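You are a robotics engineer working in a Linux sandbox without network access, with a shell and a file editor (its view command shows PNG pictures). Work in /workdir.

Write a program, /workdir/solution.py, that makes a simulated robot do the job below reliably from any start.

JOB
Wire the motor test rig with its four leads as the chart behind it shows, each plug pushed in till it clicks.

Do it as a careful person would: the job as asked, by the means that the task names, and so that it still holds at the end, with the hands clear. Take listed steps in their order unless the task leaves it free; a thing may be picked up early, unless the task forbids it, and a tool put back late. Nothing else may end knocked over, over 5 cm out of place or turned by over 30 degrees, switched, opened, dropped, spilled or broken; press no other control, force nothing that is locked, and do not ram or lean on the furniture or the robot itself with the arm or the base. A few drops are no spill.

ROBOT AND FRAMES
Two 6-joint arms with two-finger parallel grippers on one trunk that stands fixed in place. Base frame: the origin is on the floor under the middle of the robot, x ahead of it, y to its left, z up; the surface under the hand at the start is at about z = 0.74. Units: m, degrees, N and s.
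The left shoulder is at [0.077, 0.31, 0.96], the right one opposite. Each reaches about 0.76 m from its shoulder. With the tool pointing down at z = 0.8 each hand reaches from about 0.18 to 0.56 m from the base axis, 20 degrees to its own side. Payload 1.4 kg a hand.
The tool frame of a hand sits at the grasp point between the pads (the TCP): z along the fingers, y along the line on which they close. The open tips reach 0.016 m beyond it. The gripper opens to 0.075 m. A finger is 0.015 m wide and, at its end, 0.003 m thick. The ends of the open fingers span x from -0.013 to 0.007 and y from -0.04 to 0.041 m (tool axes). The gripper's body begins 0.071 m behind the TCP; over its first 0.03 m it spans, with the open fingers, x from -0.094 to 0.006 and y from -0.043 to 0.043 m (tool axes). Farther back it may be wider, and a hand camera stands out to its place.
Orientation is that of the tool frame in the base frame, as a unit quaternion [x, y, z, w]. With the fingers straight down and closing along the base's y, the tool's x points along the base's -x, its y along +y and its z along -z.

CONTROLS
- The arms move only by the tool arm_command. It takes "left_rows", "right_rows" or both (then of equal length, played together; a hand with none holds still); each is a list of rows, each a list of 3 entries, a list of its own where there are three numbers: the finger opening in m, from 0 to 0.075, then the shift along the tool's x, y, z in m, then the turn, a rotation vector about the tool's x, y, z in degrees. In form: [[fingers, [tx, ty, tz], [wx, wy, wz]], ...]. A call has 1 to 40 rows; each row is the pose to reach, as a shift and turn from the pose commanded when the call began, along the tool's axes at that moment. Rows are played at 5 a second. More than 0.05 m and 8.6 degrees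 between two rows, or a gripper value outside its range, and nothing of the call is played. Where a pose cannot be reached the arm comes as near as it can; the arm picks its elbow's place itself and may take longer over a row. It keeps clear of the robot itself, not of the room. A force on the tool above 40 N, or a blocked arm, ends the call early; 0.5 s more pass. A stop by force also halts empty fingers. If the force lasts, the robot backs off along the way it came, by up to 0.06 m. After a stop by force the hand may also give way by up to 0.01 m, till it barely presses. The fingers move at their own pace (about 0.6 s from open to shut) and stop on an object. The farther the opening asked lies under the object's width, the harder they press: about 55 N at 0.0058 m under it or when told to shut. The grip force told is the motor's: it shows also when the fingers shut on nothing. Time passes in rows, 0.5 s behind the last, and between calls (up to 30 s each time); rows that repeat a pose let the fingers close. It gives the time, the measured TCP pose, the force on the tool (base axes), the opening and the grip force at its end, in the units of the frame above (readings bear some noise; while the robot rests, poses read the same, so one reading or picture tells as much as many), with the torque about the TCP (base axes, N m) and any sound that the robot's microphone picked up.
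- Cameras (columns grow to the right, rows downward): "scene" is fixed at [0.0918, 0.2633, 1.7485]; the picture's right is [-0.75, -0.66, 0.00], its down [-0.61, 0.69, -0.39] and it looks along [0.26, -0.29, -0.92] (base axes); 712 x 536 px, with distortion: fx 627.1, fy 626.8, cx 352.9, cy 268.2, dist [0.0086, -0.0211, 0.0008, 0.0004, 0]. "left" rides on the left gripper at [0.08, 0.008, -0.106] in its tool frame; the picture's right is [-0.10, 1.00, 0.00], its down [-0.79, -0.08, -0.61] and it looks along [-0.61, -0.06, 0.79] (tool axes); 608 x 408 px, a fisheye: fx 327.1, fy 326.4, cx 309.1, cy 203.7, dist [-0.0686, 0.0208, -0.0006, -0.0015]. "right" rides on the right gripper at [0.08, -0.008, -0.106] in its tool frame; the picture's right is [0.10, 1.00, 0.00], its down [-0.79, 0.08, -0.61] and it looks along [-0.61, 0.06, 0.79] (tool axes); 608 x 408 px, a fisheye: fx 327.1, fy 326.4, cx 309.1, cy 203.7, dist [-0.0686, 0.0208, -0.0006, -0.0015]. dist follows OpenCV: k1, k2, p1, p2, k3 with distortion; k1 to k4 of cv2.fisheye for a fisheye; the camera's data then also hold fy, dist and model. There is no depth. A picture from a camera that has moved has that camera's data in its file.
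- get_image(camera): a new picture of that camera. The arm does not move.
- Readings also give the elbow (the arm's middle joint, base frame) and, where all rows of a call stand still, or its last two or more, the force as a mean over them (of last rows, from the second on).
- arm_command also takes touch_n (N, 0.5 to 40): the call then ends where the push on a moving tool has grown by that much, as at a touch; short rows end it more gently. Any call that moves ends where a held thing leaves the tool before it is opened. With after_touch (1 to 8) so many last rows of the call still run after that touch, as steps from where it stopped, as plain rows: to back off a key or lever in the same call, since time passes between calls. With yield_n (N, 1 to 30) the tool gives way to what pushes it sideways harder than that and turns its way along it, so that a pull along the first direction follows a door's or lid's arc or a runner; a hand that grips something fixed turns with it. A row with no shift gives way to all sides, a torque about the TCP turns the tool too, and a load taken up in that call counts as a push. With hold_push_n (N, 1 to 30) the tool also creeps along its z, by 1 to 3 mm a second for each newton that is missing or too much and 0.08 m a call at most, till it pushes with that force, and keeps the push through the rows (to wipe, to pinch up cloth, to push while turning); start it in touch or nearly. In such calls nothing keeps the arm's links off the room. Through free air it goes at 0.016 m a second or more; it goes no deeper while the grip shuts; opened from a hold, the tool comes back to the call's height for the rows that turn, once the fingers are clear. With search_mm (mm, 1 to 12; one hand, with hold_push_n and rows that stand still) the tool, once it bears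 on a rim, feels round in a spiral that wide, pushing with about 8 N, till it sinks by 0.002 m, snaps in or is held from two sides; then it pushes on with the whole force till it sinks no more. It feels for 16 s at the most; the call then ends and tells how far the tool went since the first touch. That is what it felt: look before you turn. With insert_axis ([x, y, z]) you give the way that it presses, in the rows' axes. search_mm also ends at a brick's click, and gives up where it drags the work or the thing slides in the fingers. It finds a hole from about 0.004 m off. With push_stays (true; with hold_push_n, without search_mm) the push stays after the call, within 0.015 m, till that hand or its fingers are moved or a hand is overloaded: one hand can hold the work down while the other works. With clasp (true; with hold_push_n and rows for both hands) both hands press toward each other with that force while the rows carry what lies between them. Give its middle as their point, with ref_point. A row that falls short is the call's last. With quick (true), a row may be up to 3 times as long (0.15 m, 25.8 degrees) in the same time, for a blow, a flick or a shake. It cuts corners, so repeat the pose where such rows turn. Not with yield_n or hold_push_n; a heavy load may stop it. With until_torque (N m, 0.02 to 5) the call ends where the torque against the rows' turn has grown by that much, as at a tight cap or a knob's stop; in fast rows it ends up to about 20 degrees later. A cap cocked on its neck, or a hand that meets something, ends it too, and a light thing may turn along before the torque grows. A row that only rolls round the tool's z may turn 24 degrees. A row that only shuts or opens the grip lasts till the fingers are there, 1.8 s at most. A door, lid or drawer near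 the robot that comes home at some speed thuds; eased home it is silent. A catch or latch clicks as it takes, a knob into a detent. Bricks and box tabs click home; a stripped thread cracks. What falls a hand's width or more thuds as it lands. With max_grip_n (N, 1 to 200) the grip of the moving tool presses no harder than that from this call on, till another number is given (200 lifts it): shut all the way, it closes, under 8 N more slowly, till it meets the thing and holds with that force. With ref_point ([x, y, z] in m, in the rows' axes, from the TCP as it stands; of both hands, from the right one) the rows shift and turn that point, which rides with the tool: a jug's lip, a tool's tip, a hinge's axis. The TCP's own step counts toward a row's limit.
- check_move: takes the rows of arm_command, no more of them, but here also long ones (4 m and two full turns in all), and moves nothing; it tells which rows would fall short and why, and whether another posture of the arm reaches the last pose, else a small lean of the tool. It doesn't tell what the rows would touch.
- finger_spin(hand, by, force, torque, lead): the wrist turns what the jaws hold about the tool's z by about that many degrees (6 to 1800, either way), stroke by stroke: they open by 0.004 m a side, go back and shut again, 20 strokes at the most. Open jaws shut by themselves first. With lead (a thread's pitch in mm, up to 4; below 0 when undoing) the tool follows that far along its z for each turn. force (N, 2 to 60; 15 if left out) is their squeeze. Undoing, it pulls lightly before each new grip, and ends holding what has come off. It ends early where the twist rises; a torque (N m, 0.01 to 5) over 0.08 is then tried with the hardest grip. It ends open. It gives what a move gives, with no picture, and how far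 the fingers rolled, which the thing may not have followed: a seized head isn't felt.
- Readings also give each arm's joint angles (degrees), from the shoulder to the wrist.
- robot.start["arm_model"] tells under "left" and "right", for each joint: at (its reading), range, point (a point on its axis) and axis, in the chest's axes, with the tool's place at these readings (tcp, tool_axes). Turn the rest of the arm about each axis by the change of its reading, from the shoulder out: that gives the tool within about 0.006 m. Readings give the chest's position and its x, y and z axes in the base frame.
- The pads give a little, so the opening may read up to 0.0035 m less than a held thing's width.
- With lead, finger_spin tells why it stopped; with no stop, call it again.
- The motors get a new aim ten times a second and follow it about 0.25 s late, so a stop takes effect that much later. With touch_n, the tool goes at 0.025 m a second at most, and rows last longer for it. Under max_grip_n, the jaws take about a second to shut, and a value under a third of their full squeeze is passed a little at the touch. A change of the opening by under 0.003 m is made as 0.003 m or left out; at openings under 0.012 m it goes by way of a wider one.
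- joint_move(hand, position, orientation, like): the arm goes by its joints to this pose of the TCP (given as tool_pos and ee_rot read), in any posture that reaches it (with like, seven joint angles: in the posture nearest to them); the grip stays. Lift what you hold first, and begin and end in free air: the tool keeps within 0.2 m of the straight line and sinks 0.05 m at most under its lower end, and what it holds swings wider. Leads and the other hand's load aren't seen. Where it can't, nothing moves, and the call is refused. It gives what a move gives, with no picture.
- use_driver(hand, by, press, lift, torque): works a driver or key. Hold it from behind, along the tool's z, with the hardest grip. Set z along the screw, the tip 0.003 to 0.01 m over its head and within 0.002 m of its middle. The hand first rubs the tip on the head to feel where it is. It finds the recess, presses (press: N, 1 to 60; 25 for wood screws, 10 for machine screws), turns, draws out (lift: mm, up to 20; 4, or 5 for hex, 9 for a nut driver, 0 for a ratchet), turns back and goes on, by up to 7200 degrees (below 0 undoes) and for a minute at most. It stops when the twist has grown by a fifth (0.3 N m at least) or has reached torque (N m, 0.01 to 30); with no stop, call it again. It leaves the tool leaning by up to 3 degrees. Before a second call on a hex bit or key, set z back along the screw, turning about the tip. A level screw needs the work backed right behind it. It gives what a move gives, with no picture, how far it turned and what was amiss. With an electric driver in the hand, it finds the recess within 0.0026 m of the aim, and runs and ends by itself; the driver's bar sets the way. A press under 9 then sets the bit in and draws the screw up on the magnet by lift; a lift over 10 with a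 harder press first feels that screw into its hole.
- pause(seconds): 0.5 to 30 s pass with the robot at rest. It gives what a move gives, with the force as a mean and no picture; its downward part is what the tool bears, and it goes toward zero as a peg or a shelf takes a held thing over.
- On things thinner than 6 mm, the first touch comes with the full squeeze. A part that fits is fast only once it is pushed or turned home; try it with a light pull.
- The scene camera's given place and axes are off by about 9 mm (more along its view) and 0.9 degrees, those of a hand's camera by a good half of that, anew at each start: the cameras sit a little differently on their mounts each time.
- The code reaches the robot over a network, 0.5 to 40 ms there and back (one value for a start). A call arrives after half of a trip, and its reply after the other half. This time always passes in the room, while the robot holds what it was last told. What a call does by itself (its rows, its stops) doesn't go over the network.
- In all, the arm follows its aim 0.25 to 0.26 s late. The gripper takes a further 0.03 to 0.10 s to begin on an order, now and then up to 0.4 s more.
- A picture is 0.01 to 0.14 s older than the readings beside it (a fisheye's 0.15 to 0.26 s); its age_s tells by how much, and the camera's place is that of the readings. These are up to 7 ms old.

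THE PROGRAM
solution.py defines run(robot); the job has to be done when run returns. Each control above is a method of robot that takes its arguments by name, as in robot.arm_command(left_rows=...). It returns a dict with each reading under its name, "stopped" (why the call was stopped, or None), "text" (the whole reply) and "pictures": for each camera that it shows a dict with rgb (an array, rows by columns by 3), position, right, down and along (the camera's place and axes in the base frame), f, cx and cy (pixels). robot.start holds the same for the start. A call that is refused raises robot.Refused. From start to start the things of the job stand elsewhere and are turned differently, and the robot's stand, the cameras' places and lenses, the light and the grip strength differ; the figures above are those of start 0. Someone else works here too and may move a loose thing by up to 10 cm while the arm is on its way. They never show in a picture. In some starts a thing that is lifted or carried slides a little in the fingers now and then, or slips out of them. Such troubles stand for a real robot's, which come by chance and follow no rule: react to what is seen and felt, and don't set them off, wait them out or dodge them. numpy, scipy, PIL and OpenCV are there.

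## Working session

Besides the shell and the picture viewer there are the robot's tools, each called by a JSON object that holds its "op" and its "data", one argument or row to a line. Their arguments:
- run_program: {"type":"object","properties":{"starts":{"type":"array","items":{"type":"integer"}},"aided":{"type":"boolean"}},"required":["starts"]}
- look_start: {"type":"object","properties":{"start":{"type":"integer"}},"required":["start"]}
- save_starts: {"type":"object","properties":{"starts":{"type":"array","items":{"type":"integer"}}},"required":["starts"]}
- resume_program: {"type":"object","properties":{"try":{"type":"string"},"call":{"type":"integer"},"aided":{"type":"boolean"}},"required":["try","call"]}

Start 0 reads:
time: 0.0
left_tool_pos: [0.2741, 0.4457, 0.9813]
left_ee_rot: [-0.005, 1.0, 0.003, -0.006]
left_ft_force: [0.6, 0.4, 0.9]
left_wrist_torque: [0.04, 0.0, -0.01]
left_opening: 0.0749
left_gripper_force: 0.0
left_joint angles: [-29.1, 5.6, 0.0, 98.5, 76.2, 90.7, -28.5]
left_elbow: [0.1001, 0.322, 1.2231]
right_tool_pos: [0.2952, -0.1515, 1.0252]
right_ee_rot: [-0.007, 1.0, 0.006, -0.003]
right_ft_force: [0.0, 0.7, -1.0]
right_wrist_torque: [0.05, -0.05, -0.01]
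right_opening: 0.0749
right_gripper_force: 0.1
right_joint angles: [27.7, 10.5, 0.0, 82.8, 86.6, 89.3, 26.9]
right_elbow: [0.1199, -0.2681, 1.2201]
chest position: [0.0001, -0.0001, 0.96]
chest axes: [[1.0, 0.0, 0.0], [0.0, 1.0, 0.0], [0.0, 0.0, 1.0]]
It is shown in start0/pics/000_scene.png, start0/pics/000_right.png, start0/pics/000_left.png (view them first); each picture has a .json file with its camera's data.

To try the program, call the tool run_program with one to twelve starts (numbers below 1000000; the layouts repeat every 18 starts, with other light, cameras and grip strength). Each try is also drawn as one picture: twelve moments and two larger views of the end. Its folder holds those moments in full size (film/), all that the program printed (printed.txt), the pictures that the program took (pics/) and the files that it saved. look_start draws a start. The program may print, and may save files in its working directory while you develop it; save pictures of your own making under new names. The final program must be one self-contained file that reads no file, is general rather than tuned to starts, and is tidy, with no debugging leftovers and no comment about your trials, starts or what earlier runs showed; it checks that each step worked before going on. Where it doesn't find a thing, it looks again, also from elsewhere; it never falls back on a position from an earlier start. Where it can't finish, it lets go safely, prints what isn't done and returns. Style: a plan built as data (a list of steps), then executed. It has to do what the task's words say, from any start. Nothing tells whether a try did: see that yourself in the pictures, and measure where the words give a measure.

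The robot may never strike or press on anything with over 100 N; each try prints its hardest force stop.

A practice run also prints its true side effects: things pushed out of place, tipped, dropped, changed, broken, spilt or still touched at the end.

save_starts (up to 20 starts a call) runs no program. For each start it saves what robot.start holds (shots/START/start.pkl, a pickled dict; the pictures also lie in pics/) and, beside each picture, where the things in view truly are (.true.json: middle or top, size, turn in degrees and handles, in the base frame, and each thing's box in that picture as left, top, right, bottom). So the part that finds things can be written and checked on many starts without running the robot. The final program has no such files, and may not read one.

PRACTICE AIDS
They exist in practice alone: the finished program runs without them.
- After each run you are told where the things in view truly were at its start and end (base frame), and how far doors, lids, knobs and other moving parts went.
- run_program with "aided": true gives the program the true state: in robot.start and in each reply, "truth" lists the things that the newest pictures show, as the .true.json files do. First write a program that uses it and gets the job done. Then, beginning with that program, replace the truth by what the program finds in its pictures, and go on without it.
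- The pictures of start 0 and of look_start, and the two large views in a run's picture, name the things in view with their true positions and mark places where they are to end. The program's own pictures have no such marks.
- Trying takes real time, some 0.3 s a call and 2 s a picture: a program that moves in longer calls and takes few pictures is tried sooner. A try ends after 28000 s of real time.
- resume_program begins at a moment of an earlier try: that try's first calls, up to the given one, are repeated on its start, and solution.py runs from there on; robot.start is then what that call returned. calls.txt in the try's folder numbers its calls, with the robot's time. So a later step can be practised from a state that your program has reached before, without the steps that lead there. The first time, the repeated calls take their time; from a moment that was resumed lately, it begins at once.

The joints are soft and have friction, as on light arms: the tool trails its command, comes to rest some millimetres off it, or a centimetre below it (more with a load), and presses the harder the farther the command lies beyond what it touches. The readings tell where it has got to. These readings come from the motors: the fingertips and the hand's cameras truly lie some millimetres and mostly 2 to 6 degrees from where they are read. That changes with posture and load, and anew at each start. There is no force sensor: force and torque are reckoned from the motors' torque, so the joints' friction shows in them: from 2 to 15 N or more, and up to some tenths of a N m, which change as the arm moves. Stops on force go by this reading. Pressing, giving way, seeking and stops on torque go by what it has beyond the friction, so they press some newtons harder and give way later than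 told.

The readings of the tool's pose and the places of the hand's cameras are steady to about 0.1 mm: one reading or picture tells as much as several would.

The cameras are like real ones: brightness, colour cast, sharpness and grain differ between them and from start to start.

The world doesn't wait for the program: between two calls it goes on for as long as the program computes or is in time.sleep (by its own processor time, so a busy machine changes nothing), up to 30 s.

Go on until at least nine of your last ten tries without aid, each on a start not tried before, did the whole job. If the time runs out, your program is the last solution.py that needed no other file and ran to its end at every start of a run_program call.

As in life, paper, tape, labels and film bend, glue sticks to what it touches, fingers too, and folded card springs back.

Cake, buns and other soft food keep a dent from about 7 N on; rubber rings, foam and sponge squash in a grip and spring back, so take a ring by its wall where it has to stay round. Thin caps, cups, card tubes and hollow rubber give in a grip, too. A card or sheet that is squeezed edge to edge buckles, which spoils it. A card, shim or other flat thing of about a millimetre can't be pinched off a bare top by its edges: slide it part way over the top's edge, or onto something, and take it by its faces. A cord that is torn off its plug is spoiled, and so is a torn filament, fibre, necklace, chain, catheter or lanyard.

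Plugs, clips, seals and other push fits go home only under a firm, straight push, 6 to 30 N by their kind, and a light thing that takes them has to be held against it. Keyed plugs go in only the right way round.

```bash
cd /workdir; ls -laR . | head -50; cat start0/pics/*.json; nproc; free -g; python3 -c "import cv2, numpy, scipy; print(cv2.__version__, numpy.__version__, scipy.__version__)"; pip list 2>/dev/null
```

```text
.:
total 16
drwxr-xr-x  4 agent agent 4096 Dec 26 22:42 .
drwxr-xr-x 22 root  root  4096 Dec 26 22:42 ..
drwxr-xr-x  2 agent agent 4096 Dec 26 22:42 pics
drwxr-xr-x  3 agent agent 4096 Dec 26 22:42 start0

./pics:
total 8
drwxr-xr-x 2 agent agent 4096 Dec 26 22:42 .
drwxr-xr-x 4 agent agent 4096 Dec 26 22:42 ..

./start0:
total 12
drwxr-xr-x 3 agent agent 4096 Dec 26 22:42 .
drwxr-xr-x 4 agent agent 4096 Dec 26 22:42 ..
drwxr-xr-x 2 agent agent 4096 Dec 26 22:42 pics

./start0/pics:
total 1296
drwxr-xr-x 2 agent agent   4096 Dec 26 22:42 .
drwxr-xr-x 3 agent agent   4096 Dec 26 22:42 ..
-rw-r--r-- 1 agent agent    274 Jan  1  1970 000_left.json
-rw-r--r-- 1 agent agent 369032 Jan  1  1970 000_left.png
-rw-r--r-- 1 agent agent    277 Jan  1  1970 000_right.json
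-rw-r--r-- 1 agent agent 339870 Jan  1  1970 000_right.png
-rw-r--r-- 1 agent agent    276 Jan  1  1970 000_scene.json
-rw-r--r-- 1 agent agent 593257 Jan  1  1970 000_scene.png
{"position": [0.1958, 0.4522, 1.0883], "right": [0.0885, 0.996, 0.0064], "down": [0.795, -0.0745, 0.602], "along": [0.6001, -0.0482, -0.7985], "f": 327.1, "cx": 309.1, "cy": 203.7, "fy": 326.4, "dist": [-0.0686, 0.0208, -0.0006, -0.0015], "model": "fisheye", "age_s": 0.213}{"position": [0.2167, -0.1617, 1.1312], "right": [-0.1111, 0.9938, 0.0122], "down": [0.7893, 0.0807, 0.6087], "along": [0.6039, 0.0773, -0.7933], "f": 327.1, "cx": 309.1, "cy": 203.7, "fy": 326.4, "dist": [-0.0686, 0.0208, -0.0006, -0.0015], "model": "fisheye", "age_s": 0.213}{"position": [0.0918, 0.2633, 1.7485], "right": [-0.7471, -0.6647, 0.0], "down": [-0.611, 0.6868, -0.3936], "along": [0.2616, -0.2941, -0.9193], "f": 627.1, "cx": 352.9, "cy": 268.2, "fy": 626.8, "dist": [0.0086, -0.0211, 0.0008, 0.0004, 0], "model": "radial", "age_s": 0.022}2
               total        used        free      shared  buff/cache   available
Mem:               3           0           3           0           0           3
Swap:              0           0           0
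4.12.0 2.3.5 1.16.1
```

View /workdir/start0/pics/000_scene.png

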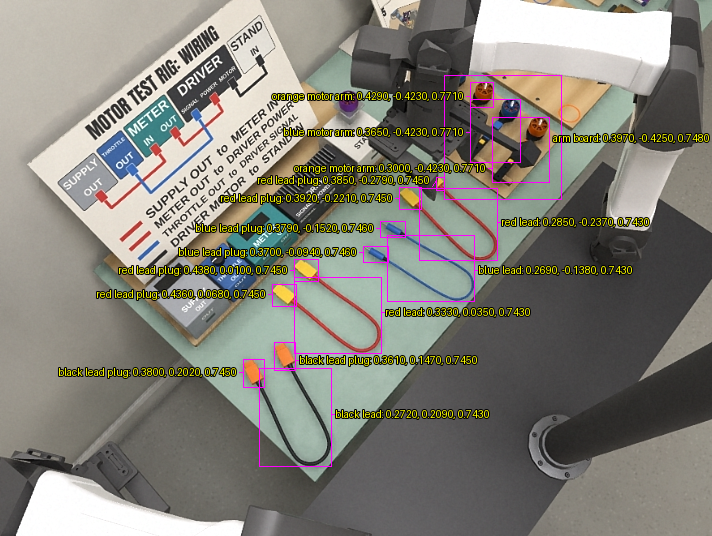

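View /workdir/start0/pics/000_right.png

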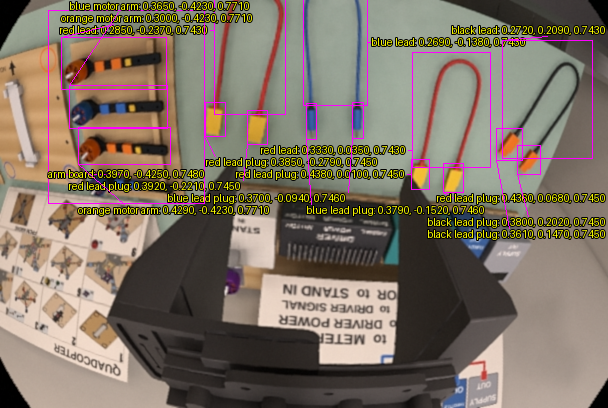

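View /workdir/start0/pics/000_left.png

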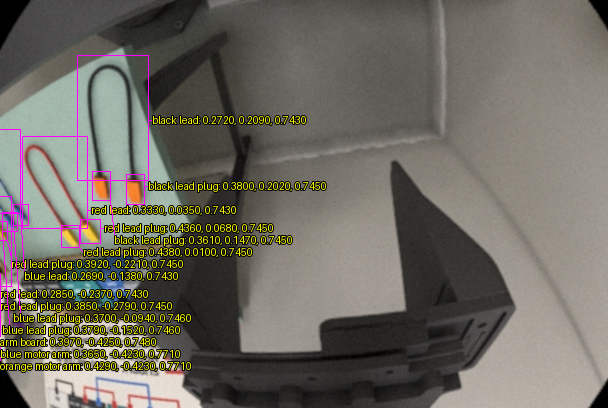

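{"op": "save_starts", "data": {
  "starts": [0,1,2,3,4,5,6,7,8,9,10,11,12,13,14,15,16,17]
}}

```text
shots/0: start.pkl, pics/000_scene.true.json, pics/000_right.true.json, pics/000_left.true.json
shots/1: start.pkl, pics/000_scene.true.json, pics/000_right.true.json, pics/000_left.true.json
shots/2: start.pkl, pics/000_scene.true.json, pics/000_right.true.json, pics/000_left.true.json
shots/3: start.pkl, pics/000_scene.true.json, pics/000_right.true.json, pics/000_left.true.json
shots/4: start.pkl, pics/000_scene.true.json, pics/000_right.true.json, pics/000_left.true.json
shots/5: start.pkl, pics/000_scene.true.json, pics/000_right.true.json, pics/000_left.true.json
shots/6: start.pkl, pics/000_scene.true.json, pics/000_right.true.json, pics/000_left.true.json
shots/7: start.pkl, pics/000_scene.true.json, pics/000_right.true.json, pics/000_left.true.json
shots/8: start.pkl, pics/000_scene.true.json, pics/000_right.true.json, pics/000_left.true.json
shots/9: start.pkl, pics/000_scene.true.json, pics/000_right.true.json, pics/000_left.true.json
shots/10: start.pkl, pics/000_scene.true.json, pics/000_right.true.json, pics/000_left.true.json
shots/11: start.pkl, pics/000_scene.true.json, pics/000_right.true.json, pics/000_left.true.json
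shots/12: start.pkl, pics/000_scene.true.json, pics/000_right.true.json, pics/000_left.true.json
shots/13: start.pkl, pics/000_scene.true.json, pics/000_right.true.json, pics/000_left.true.json
shots/14: start.pkl, pics/000_scene.true.json, pics/000_right.true.json, pics/000_left.true.json
shots/15: start.pkl, pics/000_scene.true.json, pics/000_right.true.json, pics/000_left.true.json
shots/16: start.pkl, pics/000_scene.true.json, pics/000_right.true.json, pics/000_left.true.json
shots/17: start.pkl, pics/000_scene.true.json, pics/000_right.true.json, pics/000_left.true.json
```

```bash
cd /workdir; ls -R shots/0; cat shots/0/pics/000_scene.true.json; echo; python3 -c "
import pickle
s=pickle.load(open('shots/0/start.pkl','rb'))
for k,v in s.items():
    if k=='pictures':
        for c,p in v.items(): print(c,{a:(b if a!='rgb' else b.shape) for a,b in p.items()})
    else: print(k,':',v)
"
```

```text
shots/0:
pics
start.pkl

shots/0/pics:
000_left.json
000_left.png
000_left.true.json
000_right.json
000_right.png
000_right.true.json
000_scene.json
000_scene.png
000_scene.true.json
{"time_s": 0.0, "things": [{"name": "red lead", "centre": [0.333, 0.035, 0.743], "corners": [[0.414, 0.067, 0.745], [0.271, 0.054, 0.743], [0.273, 0.01, 0.743], [0.417, 0.009, 0.745]], "top_z": 0.745, "box": [294, 277, 381, 353]}, {"name": "red lead plug", "centre": [0.436, 0.068, 0.745], "size": [0.021, 0.011, 0.046], "yaw": -87.0, "tilt": 90, "foot_top_z": [0.74, 0.751], "box": [272, 284, 296, 306]}, {"name": "red lead plug", "centre": [0.438, 0.01, 0.745], "size": [0.021, 0.011, 0.046], "yaw": -87.0, "tilt": 90, "foot_top_z": [0.74, 0.751], "box": [294, 259, 318, 281]}, {"name": "red lead", "centre": [0.285, -0.237, 0.743], "corners": [[0.228, -0.207, 0.743], [0.222, -0.251, 0.743], [0.363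, -0.276, 0.745], [0.37, -0.218, 0.745]], "top_z": 0.745, "box": [419, 188, 497, 260]}, {"name": "red lead plug", "centre": [0.392, -0.221, 0.745], "size": [0.021, 0.011, 0.046], "yaw": -97.0, "tilt": 90, "foot_top_z": [0.74, 0.751], "box": [399, 187, 421, 209]}, {"name": "red lead plug", "centre": [0.385, -0.279, 0.745], "size": [0.021, 0.011, 0.046], "yaw": -97.0, "tilt": 90, "foot_top_z": [0.74, 0.751], "box": [436, 177, 444, 190]}, {"name": "blue lead", "centre": [0.269, -0.138, 0.743], "corners": [[0.347, -0.098, 0.746], [0.204, -0.128, 0.742], [0.209, -0.167, 0.742], [0.355, -0.155, 0.746]], "top_z": 0.746, "box": [387, 235, 474, 301]}, {"name": "blue lead plug", "centre": [0.37, -0.094, 0.746], "size": [0.012, 0.012, 0.05], "yaw": -82.0, "tilt": 90, "foot_top_z": [0.74, 0.752], "box": [363, 246, 388, 262]}, {"name": "blue lead plug", "centre": [0.379, -0.152, 0.746], "size": [0.012, 0.012, 0.05], "yaw": -82.0, "tilt": 90, "foot_top_z": [0.74, 0.752], "box": [380, 221, 405, 237]}, {"name": "black lead", "centre": [0.272, 0.209, 0.743], "corners": [[0.222, 0.251, 0.743], [0.207, 0.209, 0.743], [0.34, 0.155, 0.745], [0.359, 0.209, 0.745]], "top_z": 0.745, "box": [259, 368, 331, 466]}, {"name": "black lead plug", "centre": [0.38, 0.202, 0.745], "size": [0.021, 0.011, 0.046], "yaw": -110.0, "tilt": 90, "foot_top_z": [0.74, 0.751], "box": [243, 359, 264, 387]}, {"name": "black lead plug", "centre": [0.361, 0.147, 0.745], "size": [0.021, 0.011, 0.046], "yaw": -109.0, "tilt": 90, "foot_top_z": [0.74, 0.751], "box": [274, 342, 295, 370]}, {"name": "arm board", "centre": [0.397, -0.425, 0.748], "size": [0.18, 0.27, 0.017], "yaw": -90.0, "tilt": 0, "foot_top_z": [0.74, 0.757], "box": [444, 75, 561, 199]}, {"name": "orange motor arm", "centre": [0.3, -0.423, 0.771], "size": [0.153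, 0.034, 0.051], "yaw": -88.0, "tilt": 0, "foot_top_z": [0.746, 0.797], "box": [492, 117, 549, 182]}, {"name": "blue motor arm", "centre": [0.365, -0.423, 0.771], "size": [0.153, 0.034, 0.051], "yaw": -89.0, "tilt": 0, "foot_top_z": [0.746, 0.797], "box": [470, 99, 520, 162]}, {"name": "orange motor arm", "centre": [0.429, -0.423, 0.771], "size": [0.153, 0.034, 0.051], "yaw": -91.0, "tilt": 0, "foot_top_z": [0.746, 0.797], "box": [470, 82, 493, 107]}]}
stopped : None
text : time: 0.0
left_tool_pos: [0.2741, 0.4457, 0.9813]
left_ee_rot: [-0.005, 1.0, 0.003, -0.006]
left_ft_force: [0.6, 0.4, 0.9]
left_wrist_torque: [0.04, 0.0, -0.01]
left_opening: 0.0749
left_gripper_force: 0.0
left_joint angles: [-29.1, 5.6, 0.0, 98.5, 76.2, 90.7, -28.5]
left_elbow: [0.1001, 0.322, 1.2231]
right_tool_pos: [0.2952, -0.1515, 1.0252]
right_ee_rot: [-0.007, 1.0, 0.006, -0.003]
right_ft_force: [0.0, 0.7, -1.0]
right_wrist_torque: [0.05, -0.05, -0.01]
right_opening: 0.0749
right_gripper_force: 0.1
right_joint angles: [27.7, 10.5, 0.0, 82.8, 86.6, 89.3, 26.9]
right_elbow: [0.1199, -0.2681, 1.2201]
chest position: [0.0001, -0.0001, 0.96]
chest axes: [[1.0, 0.0, 0.0], [0.0, 1.0, 0.0], [0.0, 0.0, 1.0]]
time : 0.0
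left_tool_pos : [0.2741, 0.4457, 0.9813]
left_ee_rot : [-0.005, 1.0, 0.003, -0.006]
left_ft_force : [0.6, 0.4, 0.9]
left_wrist_torque : [0.04, 0.0, -0.01]
left_opening : 0.0749
left_gripper_force : 0.0
left_joint angles : [-29.1, 5.6, 0.0, 98.5, 76.2, 90.7, -28.5]
left_elbow : [0.1001, 0.322, 1.2231]
right_tool_pos : [0.2952, -0.1515, 1.0252]
right_ee_rot : [-0.007, 1.0, 0.006, -0.003]
right_ft_force : [0.0, 0.7, -1.0]
right_wrist_torque : [0.05, -0.05, -0.01]
right_opening : 0.0749
right_gripper_force : 0.1
right_joint angles : [27.7, 10.5, 0.0, 82.8, 86.6, 89.3, 26.9]
right_elbow : [0.1199, -0.2681, 1.2201]
chest position : [0.0001, -0.0001, 0.96]
chest axes : [[1.0, 0.0, 0.0], [0.0, 1.0, 0.0], [0.0, 0.0, 1.0]]
scene {'position': array([0.0918, 0.2633, 1.7485]), 'right': array([-0.7471, -0.6647,  0.    ]), 'down': array([-0.611 ,  0.6868, -0.3936]), 'along': array([ 0.2616, -0.2941, -0.9193]), 'f': 627.1, 'cx': 352.9, 'cy': 268.2, 'fy': 626.8, 'dist': array([ 0.0086, -0.0211,  0.0008,  0.0004,  0.    ]), 'model': 'radial', 'age_s': 0.022, 'rgb': (536, 712, 3)}
right {'position': array([ 0.2167, -0.1617,  1.1312]), 'right': array([-0.1111,  0.9938,  0.0122]), 'down': array([0.7893, 0.0807, 0.6087]), 'along': array([ 0.6039,  0.0773, -0.7933]), 'f': 327.1, 'cx': 309.1, 'cy': 203.7, 'fy': 326.4, 'dist': array([-0.0686,  0.0208, -0.0006, -0.0015]), 'model': 'fisheye', 'age_s': 0.213, 'rgb': (408, 608, 3)}
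left {'position': array([0.1958, 0.4522, 1.0883]), 'right': array([0.0885, 0.996 , 0.0064]), 'down': array([ 0.795 , -0.0745,  0.602 ]), 'along': array([ 0.6001, -0.0482, -0.7985]), 'f': 327.1, 'cx': 309.1, 'cy': 203.7, 'fy': 326.4, 'dist': array([-0.0686,  0.0208, -0.0006, -0.0015]), 'model': 'fisheye', 'age_s': 0.213, 'rgb': (408, 608, 3)}
arm_model : {'left': {'at': [-29.11, 5.6, 0.0, 98.53, 76.24, 90.71, -28.53], 'range': [[-148.0, 173.0], [-88.0, 118.0], [0.0, 0.0], [2.0, 175.0], [-88.0, 88.0], [2.0, 178.0], [-118.0, 118.0]], 'point': [[0.06, 0.3, -0.0409], [0.0775, 0.3097, 0.0], [0.0775, 0.3097, 0.0], [0.1, 0.3222, 0.2627], [0.3204, 0.4449, 0.2611], [0.3545, 0.4639, 0.1869], [0.3195, 0.445, 0.1518]], 'axis': [[0.0, 0.0, -1.0], [-0.4864, 0.8737, 0.0], [0.0, 0.0, 0.0], [-0.4864, 0.8737, 0.0], [-0.4864, 0.8737, 0.0], [0.8737, 0.4864, -0.0064], [0.0116, -0.0077, 0.9999]], 'slides': [False, False, False, False, False, False, False], 'tcp': [0.274, 0.4456, 0.0213], 'tool_axes': [[-0.9999, -0.01, 0.0115], [-0.0099, 0.9999, 0.0078], [-0.0116, 0.0077, -0.9999]]}, 'right': {'at': [27.71, 10.5, 0.0, 82.84, 86.59, 89.27, 26.89], 'range': [[-148.0, 173.0], [-88.0, 118.0], [0.0, 0.0], [2.0, 175.0], [-88.0, 88.0], [2.0, 178.0], [-118.0, 118.0]], 'point': [[0.06, -0.3, -0.0409], [0.0777, -0.2907, 0.0], [0.0777, -0.2907, 0.0], [0.1203, -0.2683, 0.2596], [0.3399, -0.153, 0.3052], [0.375, -0.1346, 0.2312], [0.3398, -0.1525, 0.1959]], 'axis': [[0.0, 0.0, 1.0], [-0.4649, 0.8853, 0.0], [0.0, 0.0, 0.0], [-0.4649, 0.8853, 0.0], [-0.4649, 0.8853, 0.0], [-0.8853, -0.4649, -0.0011], [-0.005, 0.0118, -0.9999]], 'slides': [False, False, False, False, False, False, False], 'tcp': [0.2952, -0.1516, 0.0651], 'tool_axes': [[-0.9999, -0.0142, 0.0048], [-0.0141, 0.9998, 0.0118], [-0.005, 0.0118, -0.9999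]]}}
```

```bash
cd /workdir; mkdir -p view; python3 -c "
import cv2, numpy as np
for g in range(3):
    ims=[cv2.imread(f'shots/{i}/pics/000_scene.png') for i in range(6*g,6*g+6)]
    for k,im in enumerate(ims): cv2.putText(im,str(6*g+k),(10,30),0,1,(0,255,255),2)
    H=max(i.shape[0] for i in ims); W=max(i.shape[1] for i in ims)
    print([i.shape for i in ims])
    ims=[cv2.copyMakeBorder(i,0,H-i.shape[0],0,W-i.shape[1],0) for i in ims]
    cv2.imwrite(f'view/sc{g}.png',np.vstack([np.hstack(ims[:3]),np.hstack(ims[3:])]))
"
```

```text
[(536, 712, 3), (536, 712, 3), (536, 712, 3), (536, 712, 3), (536, 712, 3), (536, 712, 3)]
[(536, 712, 3), (536, 712, 3), (536, 712, 3), (536, 712, 3), (536, 712, 3), (536, 712, 3)]
[(536, 712, 3), (536, 712, 3), (536, 712, 3), (536, 712, 3), (536, 712, 3), (536, 712, 3)]
```

View /workdir/view/sc0.png

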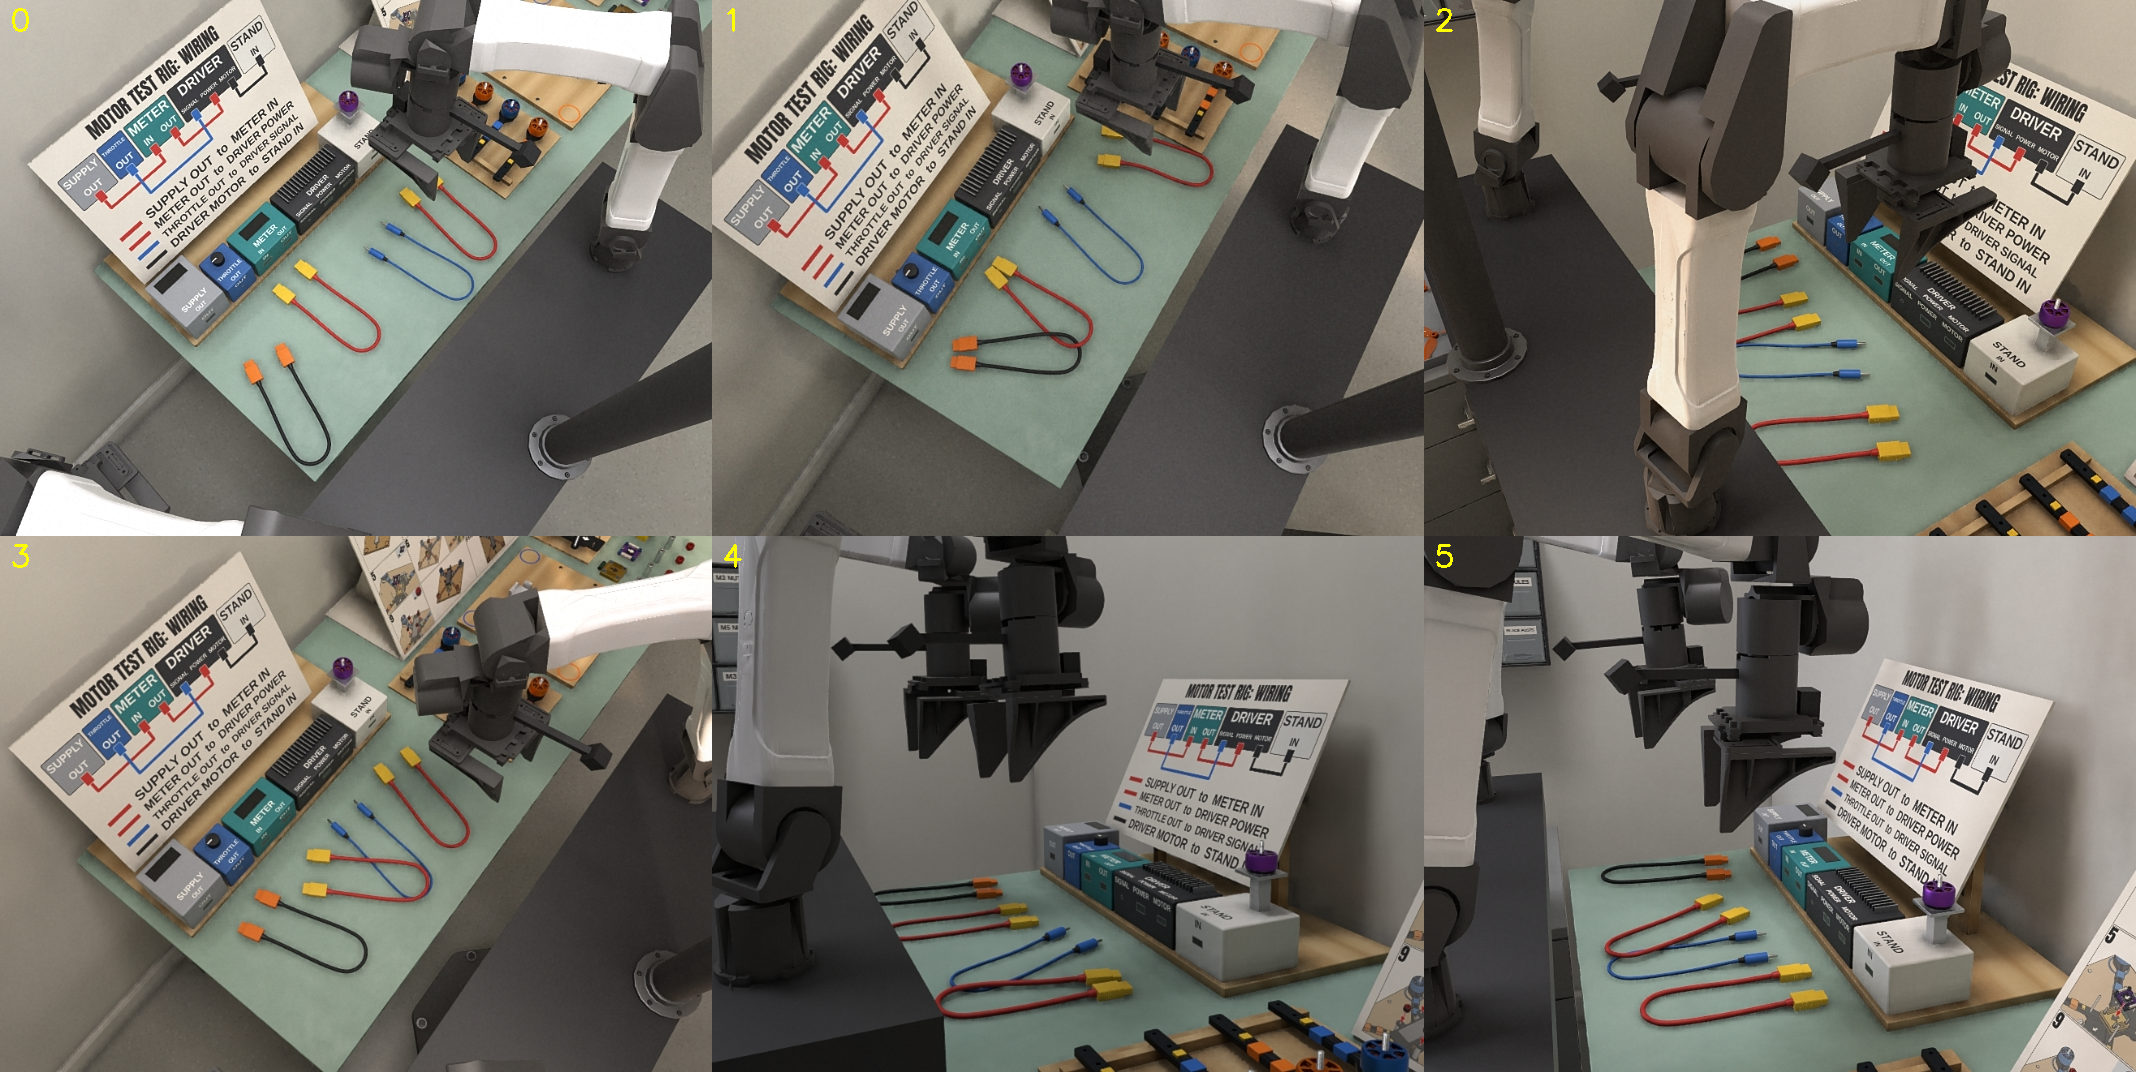

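View /workdir/view/sc1.png

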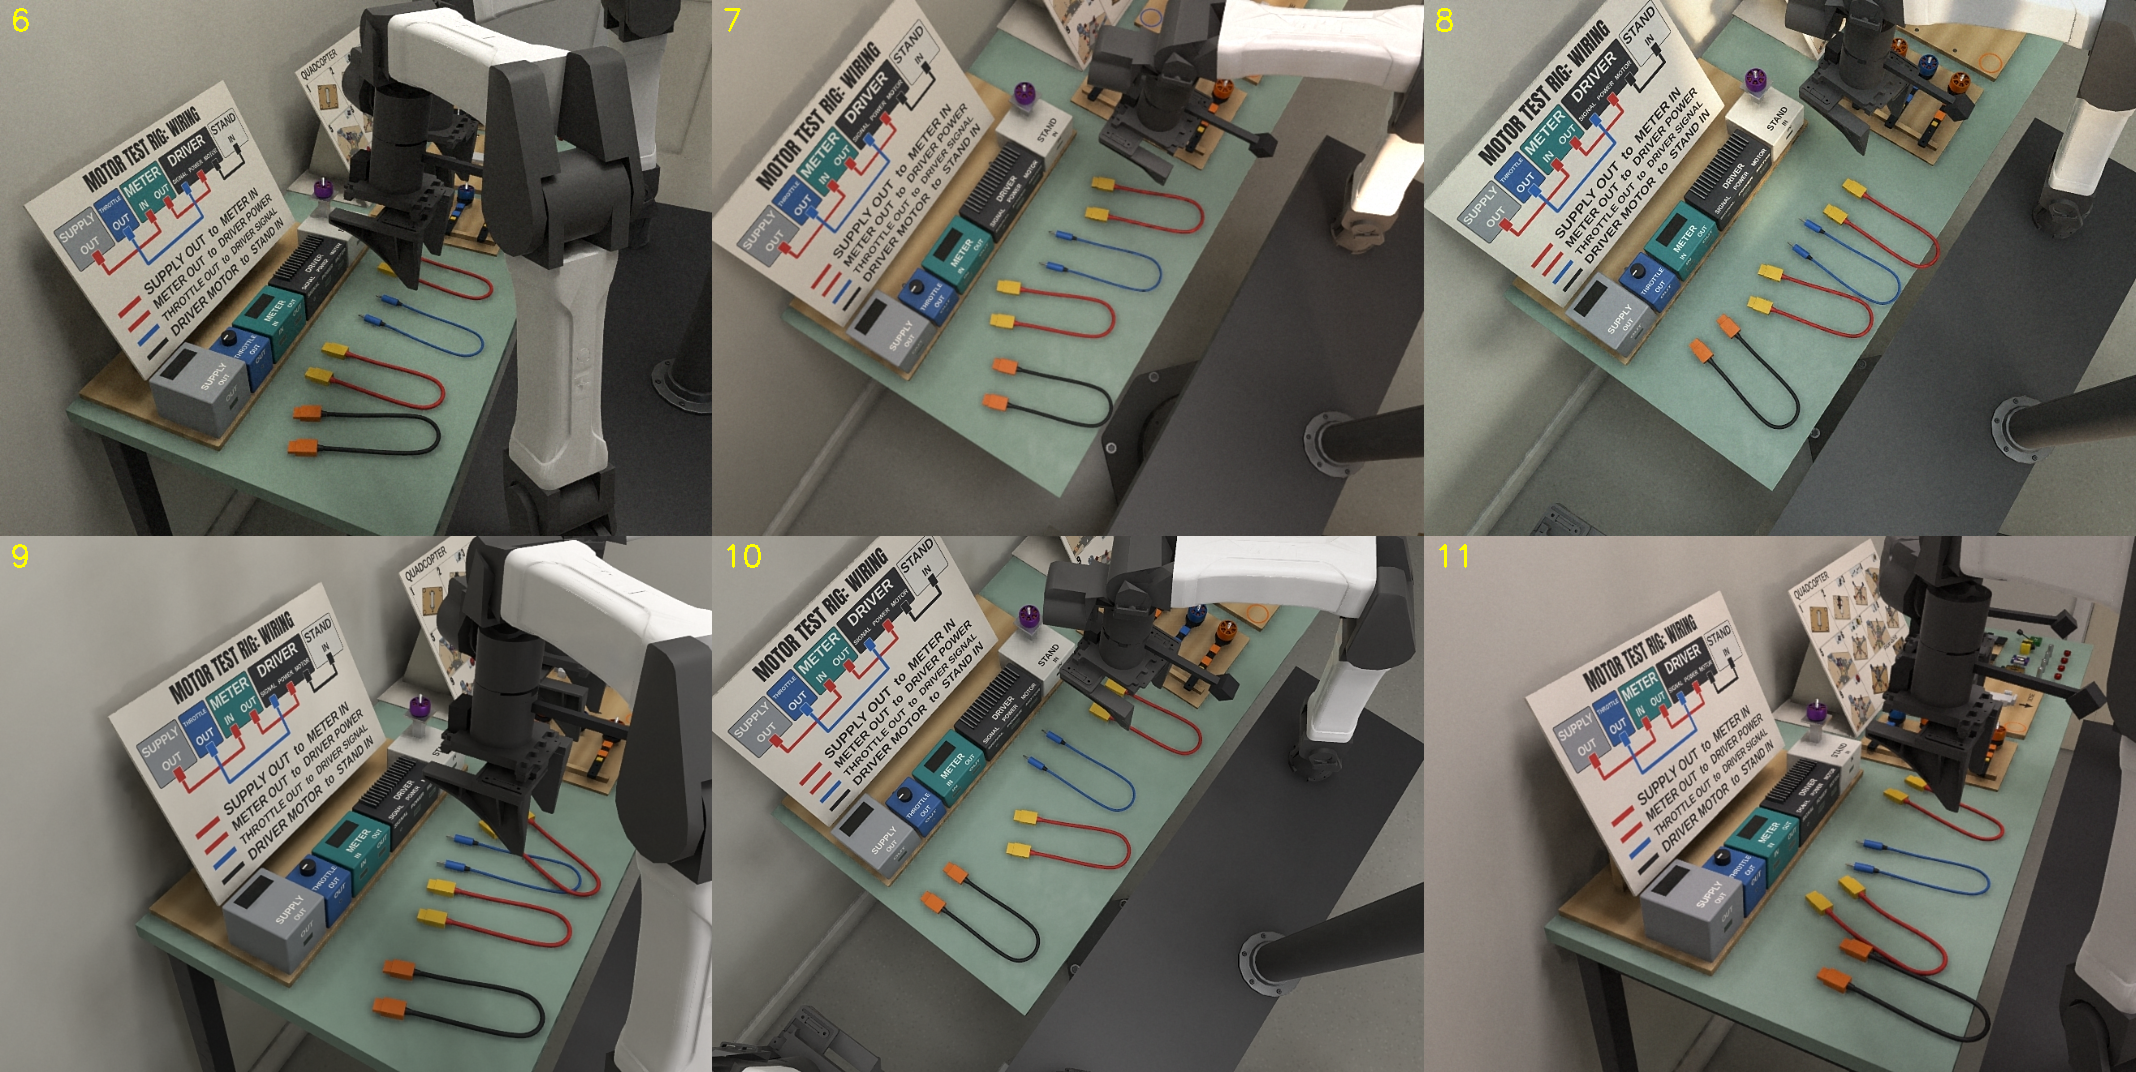

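View /workdir/view/sc2.png

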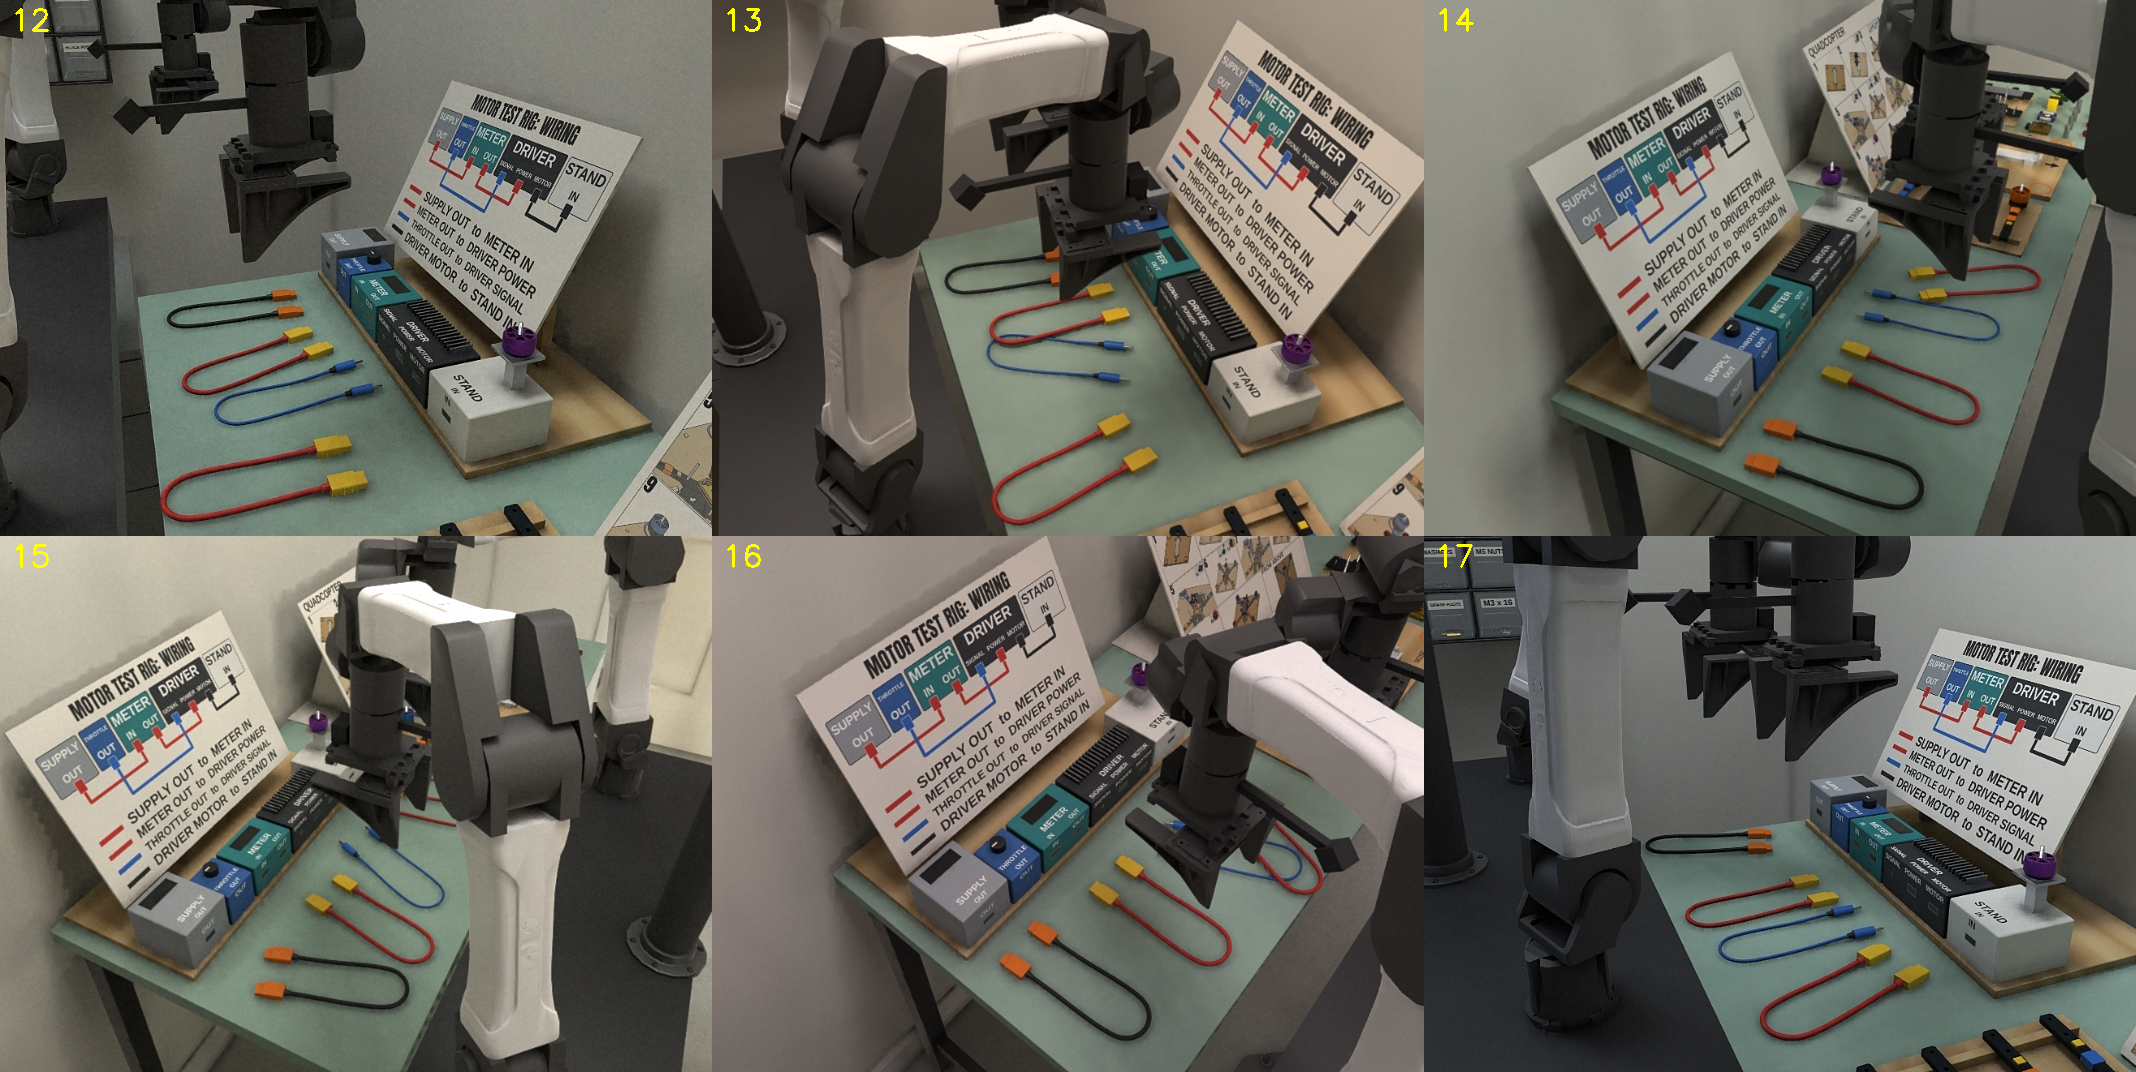

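```bash
cd /workdir; python3 -c "
import json,pickle,numpy as np
for i in range(18):
    s=pickle.load(open(f'shots/{i}/start.pkl','rb'))
    print(i,'L',s['left_tool_pos'],'R',s['right_tool_pos'],'cam',s['pictures']['scene']['position'],s['pictures']['scene']['f'],s['pictures']['left']['f'],s['pictures']['right']['f'])
    seen={}
    for c in ['scene','left','right']:
        for t in json.load(open(f'shots/{i}/pics/000_{c}.true.json'))['things']:
            seen[(t['name'],tuple(t['centre']))]=t
    print('    ',' | '.join(f\"{t['name'][:3]} {t['centre'][0]:.3f} {t['centre'][1]:.3f} {t['centre'][2]:.3f} {t['yaw']+90:.0f} {t['tilt']}\" for t in sorted(seen.values(),key=lambda t:-t['centre'][1]) if 'plug' in t['name']))
    print('    ',set(t['name'] for t in seen.values() if 'lead' not in t['name']), [ (t['centre'],t['yaw']) for t in seen.values() if t['name']=='arm board'])
"
```

```text
0 L [0.2741, 0.4457, 0.9813] R [0.2952, -0.1515, 1.0252] cam [0.0918 0.2633 1.7485] 627.1 327.1 327.1
     bla 0.380 0.202 0.745 -20 90 | bla 0.361 0.147 0.745 -19 90 | red 0.436 0.068 0.745 3 90 | red 0.438 0.010 0.745 3 90 | blu 0.370 -0.094 0.746 8 90 | blu 0.379 -0.152 0.746 8 90 | red 0.392 -0.221 0.745 -7 90 | red 0.385 -0.279 0.745 -7 90
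     {'orange motor arm', 'arm board', 'blue motor arm'} [([0.397, -0.425, 0.748], -90.0)]
1 L [0.2891, 0.4156, 0.9837] R [0.3088, -0.2476, 0.9848] cam [0.1868 0.2268 1.7715] 666.9 327.1 327.1
     bla 0.408 0.127 0.745 25 90 | bla 0.423 0.101 0.746 37 86 | red 0.440 -0.012 0.745 -16 90 | red 0.438 -0.037 0.745 -1 90 | blu 0.427 -0.150 0.746 -15 90 | blu 0.412 -0.206 0.746 -15 90 | red 0.388 -0.292 0.745 23 90 | red 0.411 -0.345 0.745 23 90
     {'orange motor arm', 'arm board', 'blue motor arm'} [([0.397, -0.475, 0.748], -90.0)]
2 L [0.2602, 0.0745, 0.9873] R [0.318, -0.234, 1.0212] cam [-0.0563 -0.671   1.4378] 719.9 327.1 327.1
     bla 0.420 0.159 0.745 -2 90 | bla 0.418 0.101 0.745 -2 90 | red 0.379 0.015 0.745 -12 90 | red 0.368 -0.037 0.745 -10 90 | blu 0.397 -0.107 0.746 -29 90 | blu 0.366 -0.156 0.746 -32 90 | red 0.356 -0.230 0.745 -25 90 | red 0.331 -0.283 0.745 -25 90
     {'orange motor arm', 'arm board', 'blue motor arm'} [([0.397, -0.475, 0.748], -90.0)]
3 L [0.2325, 0.4949, 0.9821] R [0.264, -0.056, 0.9861] cam [0.1736 0.3828 1.7333] 654.2 327.1 327.1
     bla 0.467 0.271 0.745 15 90 | bla 0.482 0.215 0.745 15 90 | red 0.432 0.157 0.745 31 90 | red 0.463 0.108 0.746 32 87 | blu 0.473 0.052 0.746 -7 90 | blu 0.460 -0.003 0.746 -8 90 | red 0.471 -0.078 0.745 -17 90 | red 0.454 -0.133 0.745 -17 90
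     {'orange motor arm', 'arm board', 'spare anticlockwise propeller', 'blue motor arm'} [([0.447, -0.325, 0.748], -90.0)]
4 L [0.2606, 0.0854, 0.9855] R [0.288, -0.1675, 0.9855] cam [ 0.0696 -0.8542  1.0649] 719.9 327.1 327.1
     bla 0.379 0.209 0.745 -10 90 | bla 0.368 0.152 0.745 -10 90 | red 0.376 0.066 0.745 -5 90 | red 0.370 0.008 0.745 -5 90 | blu 0.398 -0.051 0.746 24 90 | blu 0.417 -0.105 0.746 20 90 | red 0.388 -0.194 0.746 -15 89 | red 0.383 -0.228 0.745 -4 90
     {'orange motor arm', 'arm board', 'blue motor arm'} [([0.397, -0.425, 0.748], -90.0)]
5 L [0.3078, 0.1378, 0.9846] R [0.3298, -0.2153, 0.985] cam [ 0.1838 -0.8598  1.1952] 719.9 327.1 327.1
     bla 0.418 0.212 0.745 -9 90 | bla 0.409 0.155 0.745 -9 90 | red 0.374 0.062 0.745 26 90 | red 0.398 0.009 0.746 27 89 | blu 0.402 -0.051 0.746 -3 90 | blu 0.399 -0.109 0.746 -3 90 | red 0.426 -0.153 0.745 -3 90 | red 0.423 -0.211 0.745 -3 90
     {'orange motor arm', 'arm board', 'blue motor arm'} [([0.397, -0.425, 0.748], -90.0)]
6 L [0.2609, 0.0805, 1.017] R [0.2977, -0.1471, 0.9855] cam [0.1041 0.6545 1.448 ] 663.9 327.1 327.1
     bla 0.383 0.187 0.745 21 90 | bla 0.404 0.133 0.745 22 90 | red 0.421 0.064 0.745 1 90 | red 0.422 0.006 0.745 1 90 | blu 0.402 -0.080 0.746 -7 90 | blu 0.395 -0.138 0.746 -7 90 | red 0.422 -0.217 0.745 -6 90 | red 0.416 -0.275 0.745 -6 90
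     {'orange motor arm', 'arm board', 'blue motor arm'} [([0.397, -0.425, 0.748], -90.0)]
7 L [0.2729, 0.4458, 0.9843] R [0.3347, -0.2075, 0.9853] cam [0.2378 0.2419 1.7826] 665.8 327.1 327.1
     bla 0.397 0.189 0.745 18 90 | bla 0.415 0.134 0.745 18 90 | red 0.458 0.074 0.745 22 90 | red 0.480 0.021 0.745 22 90 | blu 0.440 -0.047 0.746 16 90 | blu 0.456 -0.103 0.746 16 90 | red 0.422 -0.168 0.745 20 90 | red 0.442 -0.222 0.745 20 90
     {'orange motor arm', 'arm board', 'blue motor arm'} [([0.447, -0.425, 0.748], -90.0)]
8 L [0.2743, 0.4445, 0.9839] R [0.3316, -0.213, 0.9851] cam [0.1729 0.2288 1.7818] 658.7 327.1 327.1
     bla 0.399 0.150 0.745 -13 90 | bla 0.387 0.094 0.745 -12 90 | red 0.364 0.035 0.745 14 90 | red 0.381 -0.020 0.745 16 90 | blu 0.366 -0.077 0.746 -4 90 | blu 0.374 -0.125 0.746 2 90 | red 0.349 -0.164 0.745 -1 90 | red 0.348 -0.222 0.745 -1 90
     {'orange motor arm', 'arm board', 'blue motor arm'} [([0.397, -0.425, 0.748], -90.0)]
9 L [0.2578, 0.0926, 1.0245] R [0.2895, -0.1619, 0.9851] cam [0.1317 0.6347 1.4877] 713.5 327.1 327.1
     bla 0.361 0.196 0.745 18 90 | bla 0.379 0.141 0.745 18 90 | red 0.382 0.044 0.745 14 90 | red 0.396 -0.012 0.745 15 90 | blu 0.405 -0.059 0.746 13 90 | blu 0.418 -0.116 0.746 10 90 | red 0.387 -0.161 0.746 -25 87 | red 0.360 -0.217 0.745 -27 90
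     {'orange motor arm', 'arm board', 'blue motor arm'} [([0.397, -0.425, 0.748], -90.0)]
10 L [0.2749, 0.4446, 0.9826] R [0.2955, -0.1524, 1.0102] cam [0.1545 0.2394 1.7678] 650.2 327.1 327.1
     bla 0.410 0.210 0.745 2 90 | bla 0.412 0.152 0.745 2 90 | red 0.353 0.059 0.745 26 90 | red 0.379 0.007 0.745 26 90 | blu 0.430 -0.078 0.746 4 90 | blu 0.434 -0.136 0.746 4 90 | red 0.392 -0.226 0.745 7 90 | red 0.399 -0.283 0.745 7 90
     {'orange motor arm', 'arm board', 'blue motor arm'} [([0.397, -0.425, 0.748], -90.0)]
11 L [0.2568, 0.0972, 1.012] R [0.2994, -0.1417, 0.9854] cam [0.1676 0.7069 1.4006] 696.6 327.1 327.1
     bla 0.347 0.175 0.745 -6 90 | bla 0.341 0.117 0.745 -6 90 | red 0.418 0.061 0.745 -29 90 | red 0.390 0.010 0.745 -29 90 | blu 0.395 -0.037 0.746 7 90 | blu 0.402 -0.094 0.746 7 90 | red 0.407 -0.237 0.745 -19 90 | red 0.389 -0.292 0.745 -19 90
     {'orange motor arm', 'arm board', 'blue motor arm'} [([0.397, -0.425, 0.748], -90.0)]
12 L [0.2735, 0.4462, 0.9827] R [0.3014, -0.1396, 0.9856] cam [ 0.2057 -0.7405  1.2126] 638.6 327.1 327.1
     bla 0.408 0.176 0.745 -5 90 | bla 0.403 0.118 0.745 -5 90 | red 0.397 0.048 0.745 15 90 | red 0.411 -0.004 0.745 16 90 | blu 0.438 -0.052 0.746 9 90 | blu 0.441 -0.109 0.746 2 90 | red 0.369 -0.194 0.745 -3 90 | red 0.366 -0.251 0.745 -3 90
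     {'orange motor arm', 'arm board', 'blue motor arm'} [([0.397, -0.425, 0.748], -90.0)]
13 L [0.3148, 0.1064, 0.9854] R [0.3032, -0.1346, 0.9855] cam [ 0.1217 -0.6743  1.4949] 708.1 327.1 327.1
     bla 0.392 0.146 0.745 -10 90 | bla 0.383 0.089 0.745 -10 90 | red 0.427 0.044 0.745 0 90 | red 0.429 -0.013 0.746 0 89 | blu 0.411 -0.068 0.746 -28 90 | blu 0.383 -0.119 0.746 -29 90 | red 0.353 -0.192 0.745 10 90 | red 0.364 -0.249 0.745 10 90
     {'orange motor arm', 'arm board', 'blue motor arm'} [([0.397, -0.425, 0.748], -90.0)]
14 L [0.2634, 0.0742, 1.0068] R [0.3087, -0.1225, 0.9858] cam [0.1514 0.7032 1.4061] 714.9 327.1 327.1
     bla 0.428 0.230 0.745 6 90 | bla 0.434 0.173 0.745 6 90 | red 0.411 0.058 0.745 -3 90 | red 0.408 0.000 0.745 -3 90 | blu 0.419 -0.077 0.746 10 90 | blu 0.429 -0.134 0.746 10 90 | red 0.354 -0.169 0.745 35 90 | red 0.387 -0.216 0.745 35 90
     {'orange motor arm', 'arm board', 'blue motor arm'} [([0.397, -0.425, 0.748], -90.0)]
15 L [0.2639, 0.0601, 0.9873] R [0.3, -0.1438, 1.015] cam [0.0474 0.612  1.4678] 638.1 327.1 327.1
     bla 0.383 0.200 0.745 18 90 | bla 0.404 0.146 0.745 19 90 | red 0.402 0.041 0.745 -13 90 | red 0.387 -0.015 0.745 -12 90 | blu 0.422 -0.089 0.746 -23 90 | blu 0.399 -0.142 0.746 -23 90 | red 0.409 -0.211 0.745 10 90 | red 0.419 -0.268 0.745 10 90
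     {'orange motor arm', 'arm board', 'blue motor arm'} [([0.397, -0.425, 0.748], -90.0)]
16 L [0.2922, 0.1639, 0.9849] R [0.2624, -0.0809, 0.9844] cam [0.156  0.5909 1.6135] 719.9 327.1 327.1
     bla 0.479 0.301 0.745 3 90 | bla 0.482 0.243 0.745 4 90 | red 0.457 0.144 0.745 -1 90 | red 0.456 0.086 0.745 0 90 | blu 0.421 0.030 0.746 26 90 | blu 0.446 -0.022 0.746 26 90 | red 0.415 -0.081 0.746 -20 87 | red 0.393 -0.138 0.745 -22 90
     {'orange motor arm', 'arm board', 'blue motor arm'} [([0.447, -0.325, 0.748], -90.0)]
17 L [0.2638, 0.0632, 1.0155] R [0.2801, -0.1809, 1.0277] cam [ 0.0465 -0.8057  1.2141] 719.9 327.1 327.1
     bla 0.395 0.219 0.745 -18 90 | bla 0.376 0.164 0.745 -18 90 | red 0.396 0.034 0.745 3 90 | red 0.400 -0.024 0.745 3 90 | blu 0.417 -0.063 0.746 1 90 | blu 0.418 -0.121 0.746 1 90 | red 0.402 -0.168 0.745 18 90 | red 0.419 -0.223 0.745 18 90
     {'orange motor arm', 'arm board', 'blue motor arm'} [([0.397, -0.425, 0.748], -90.0)]
```

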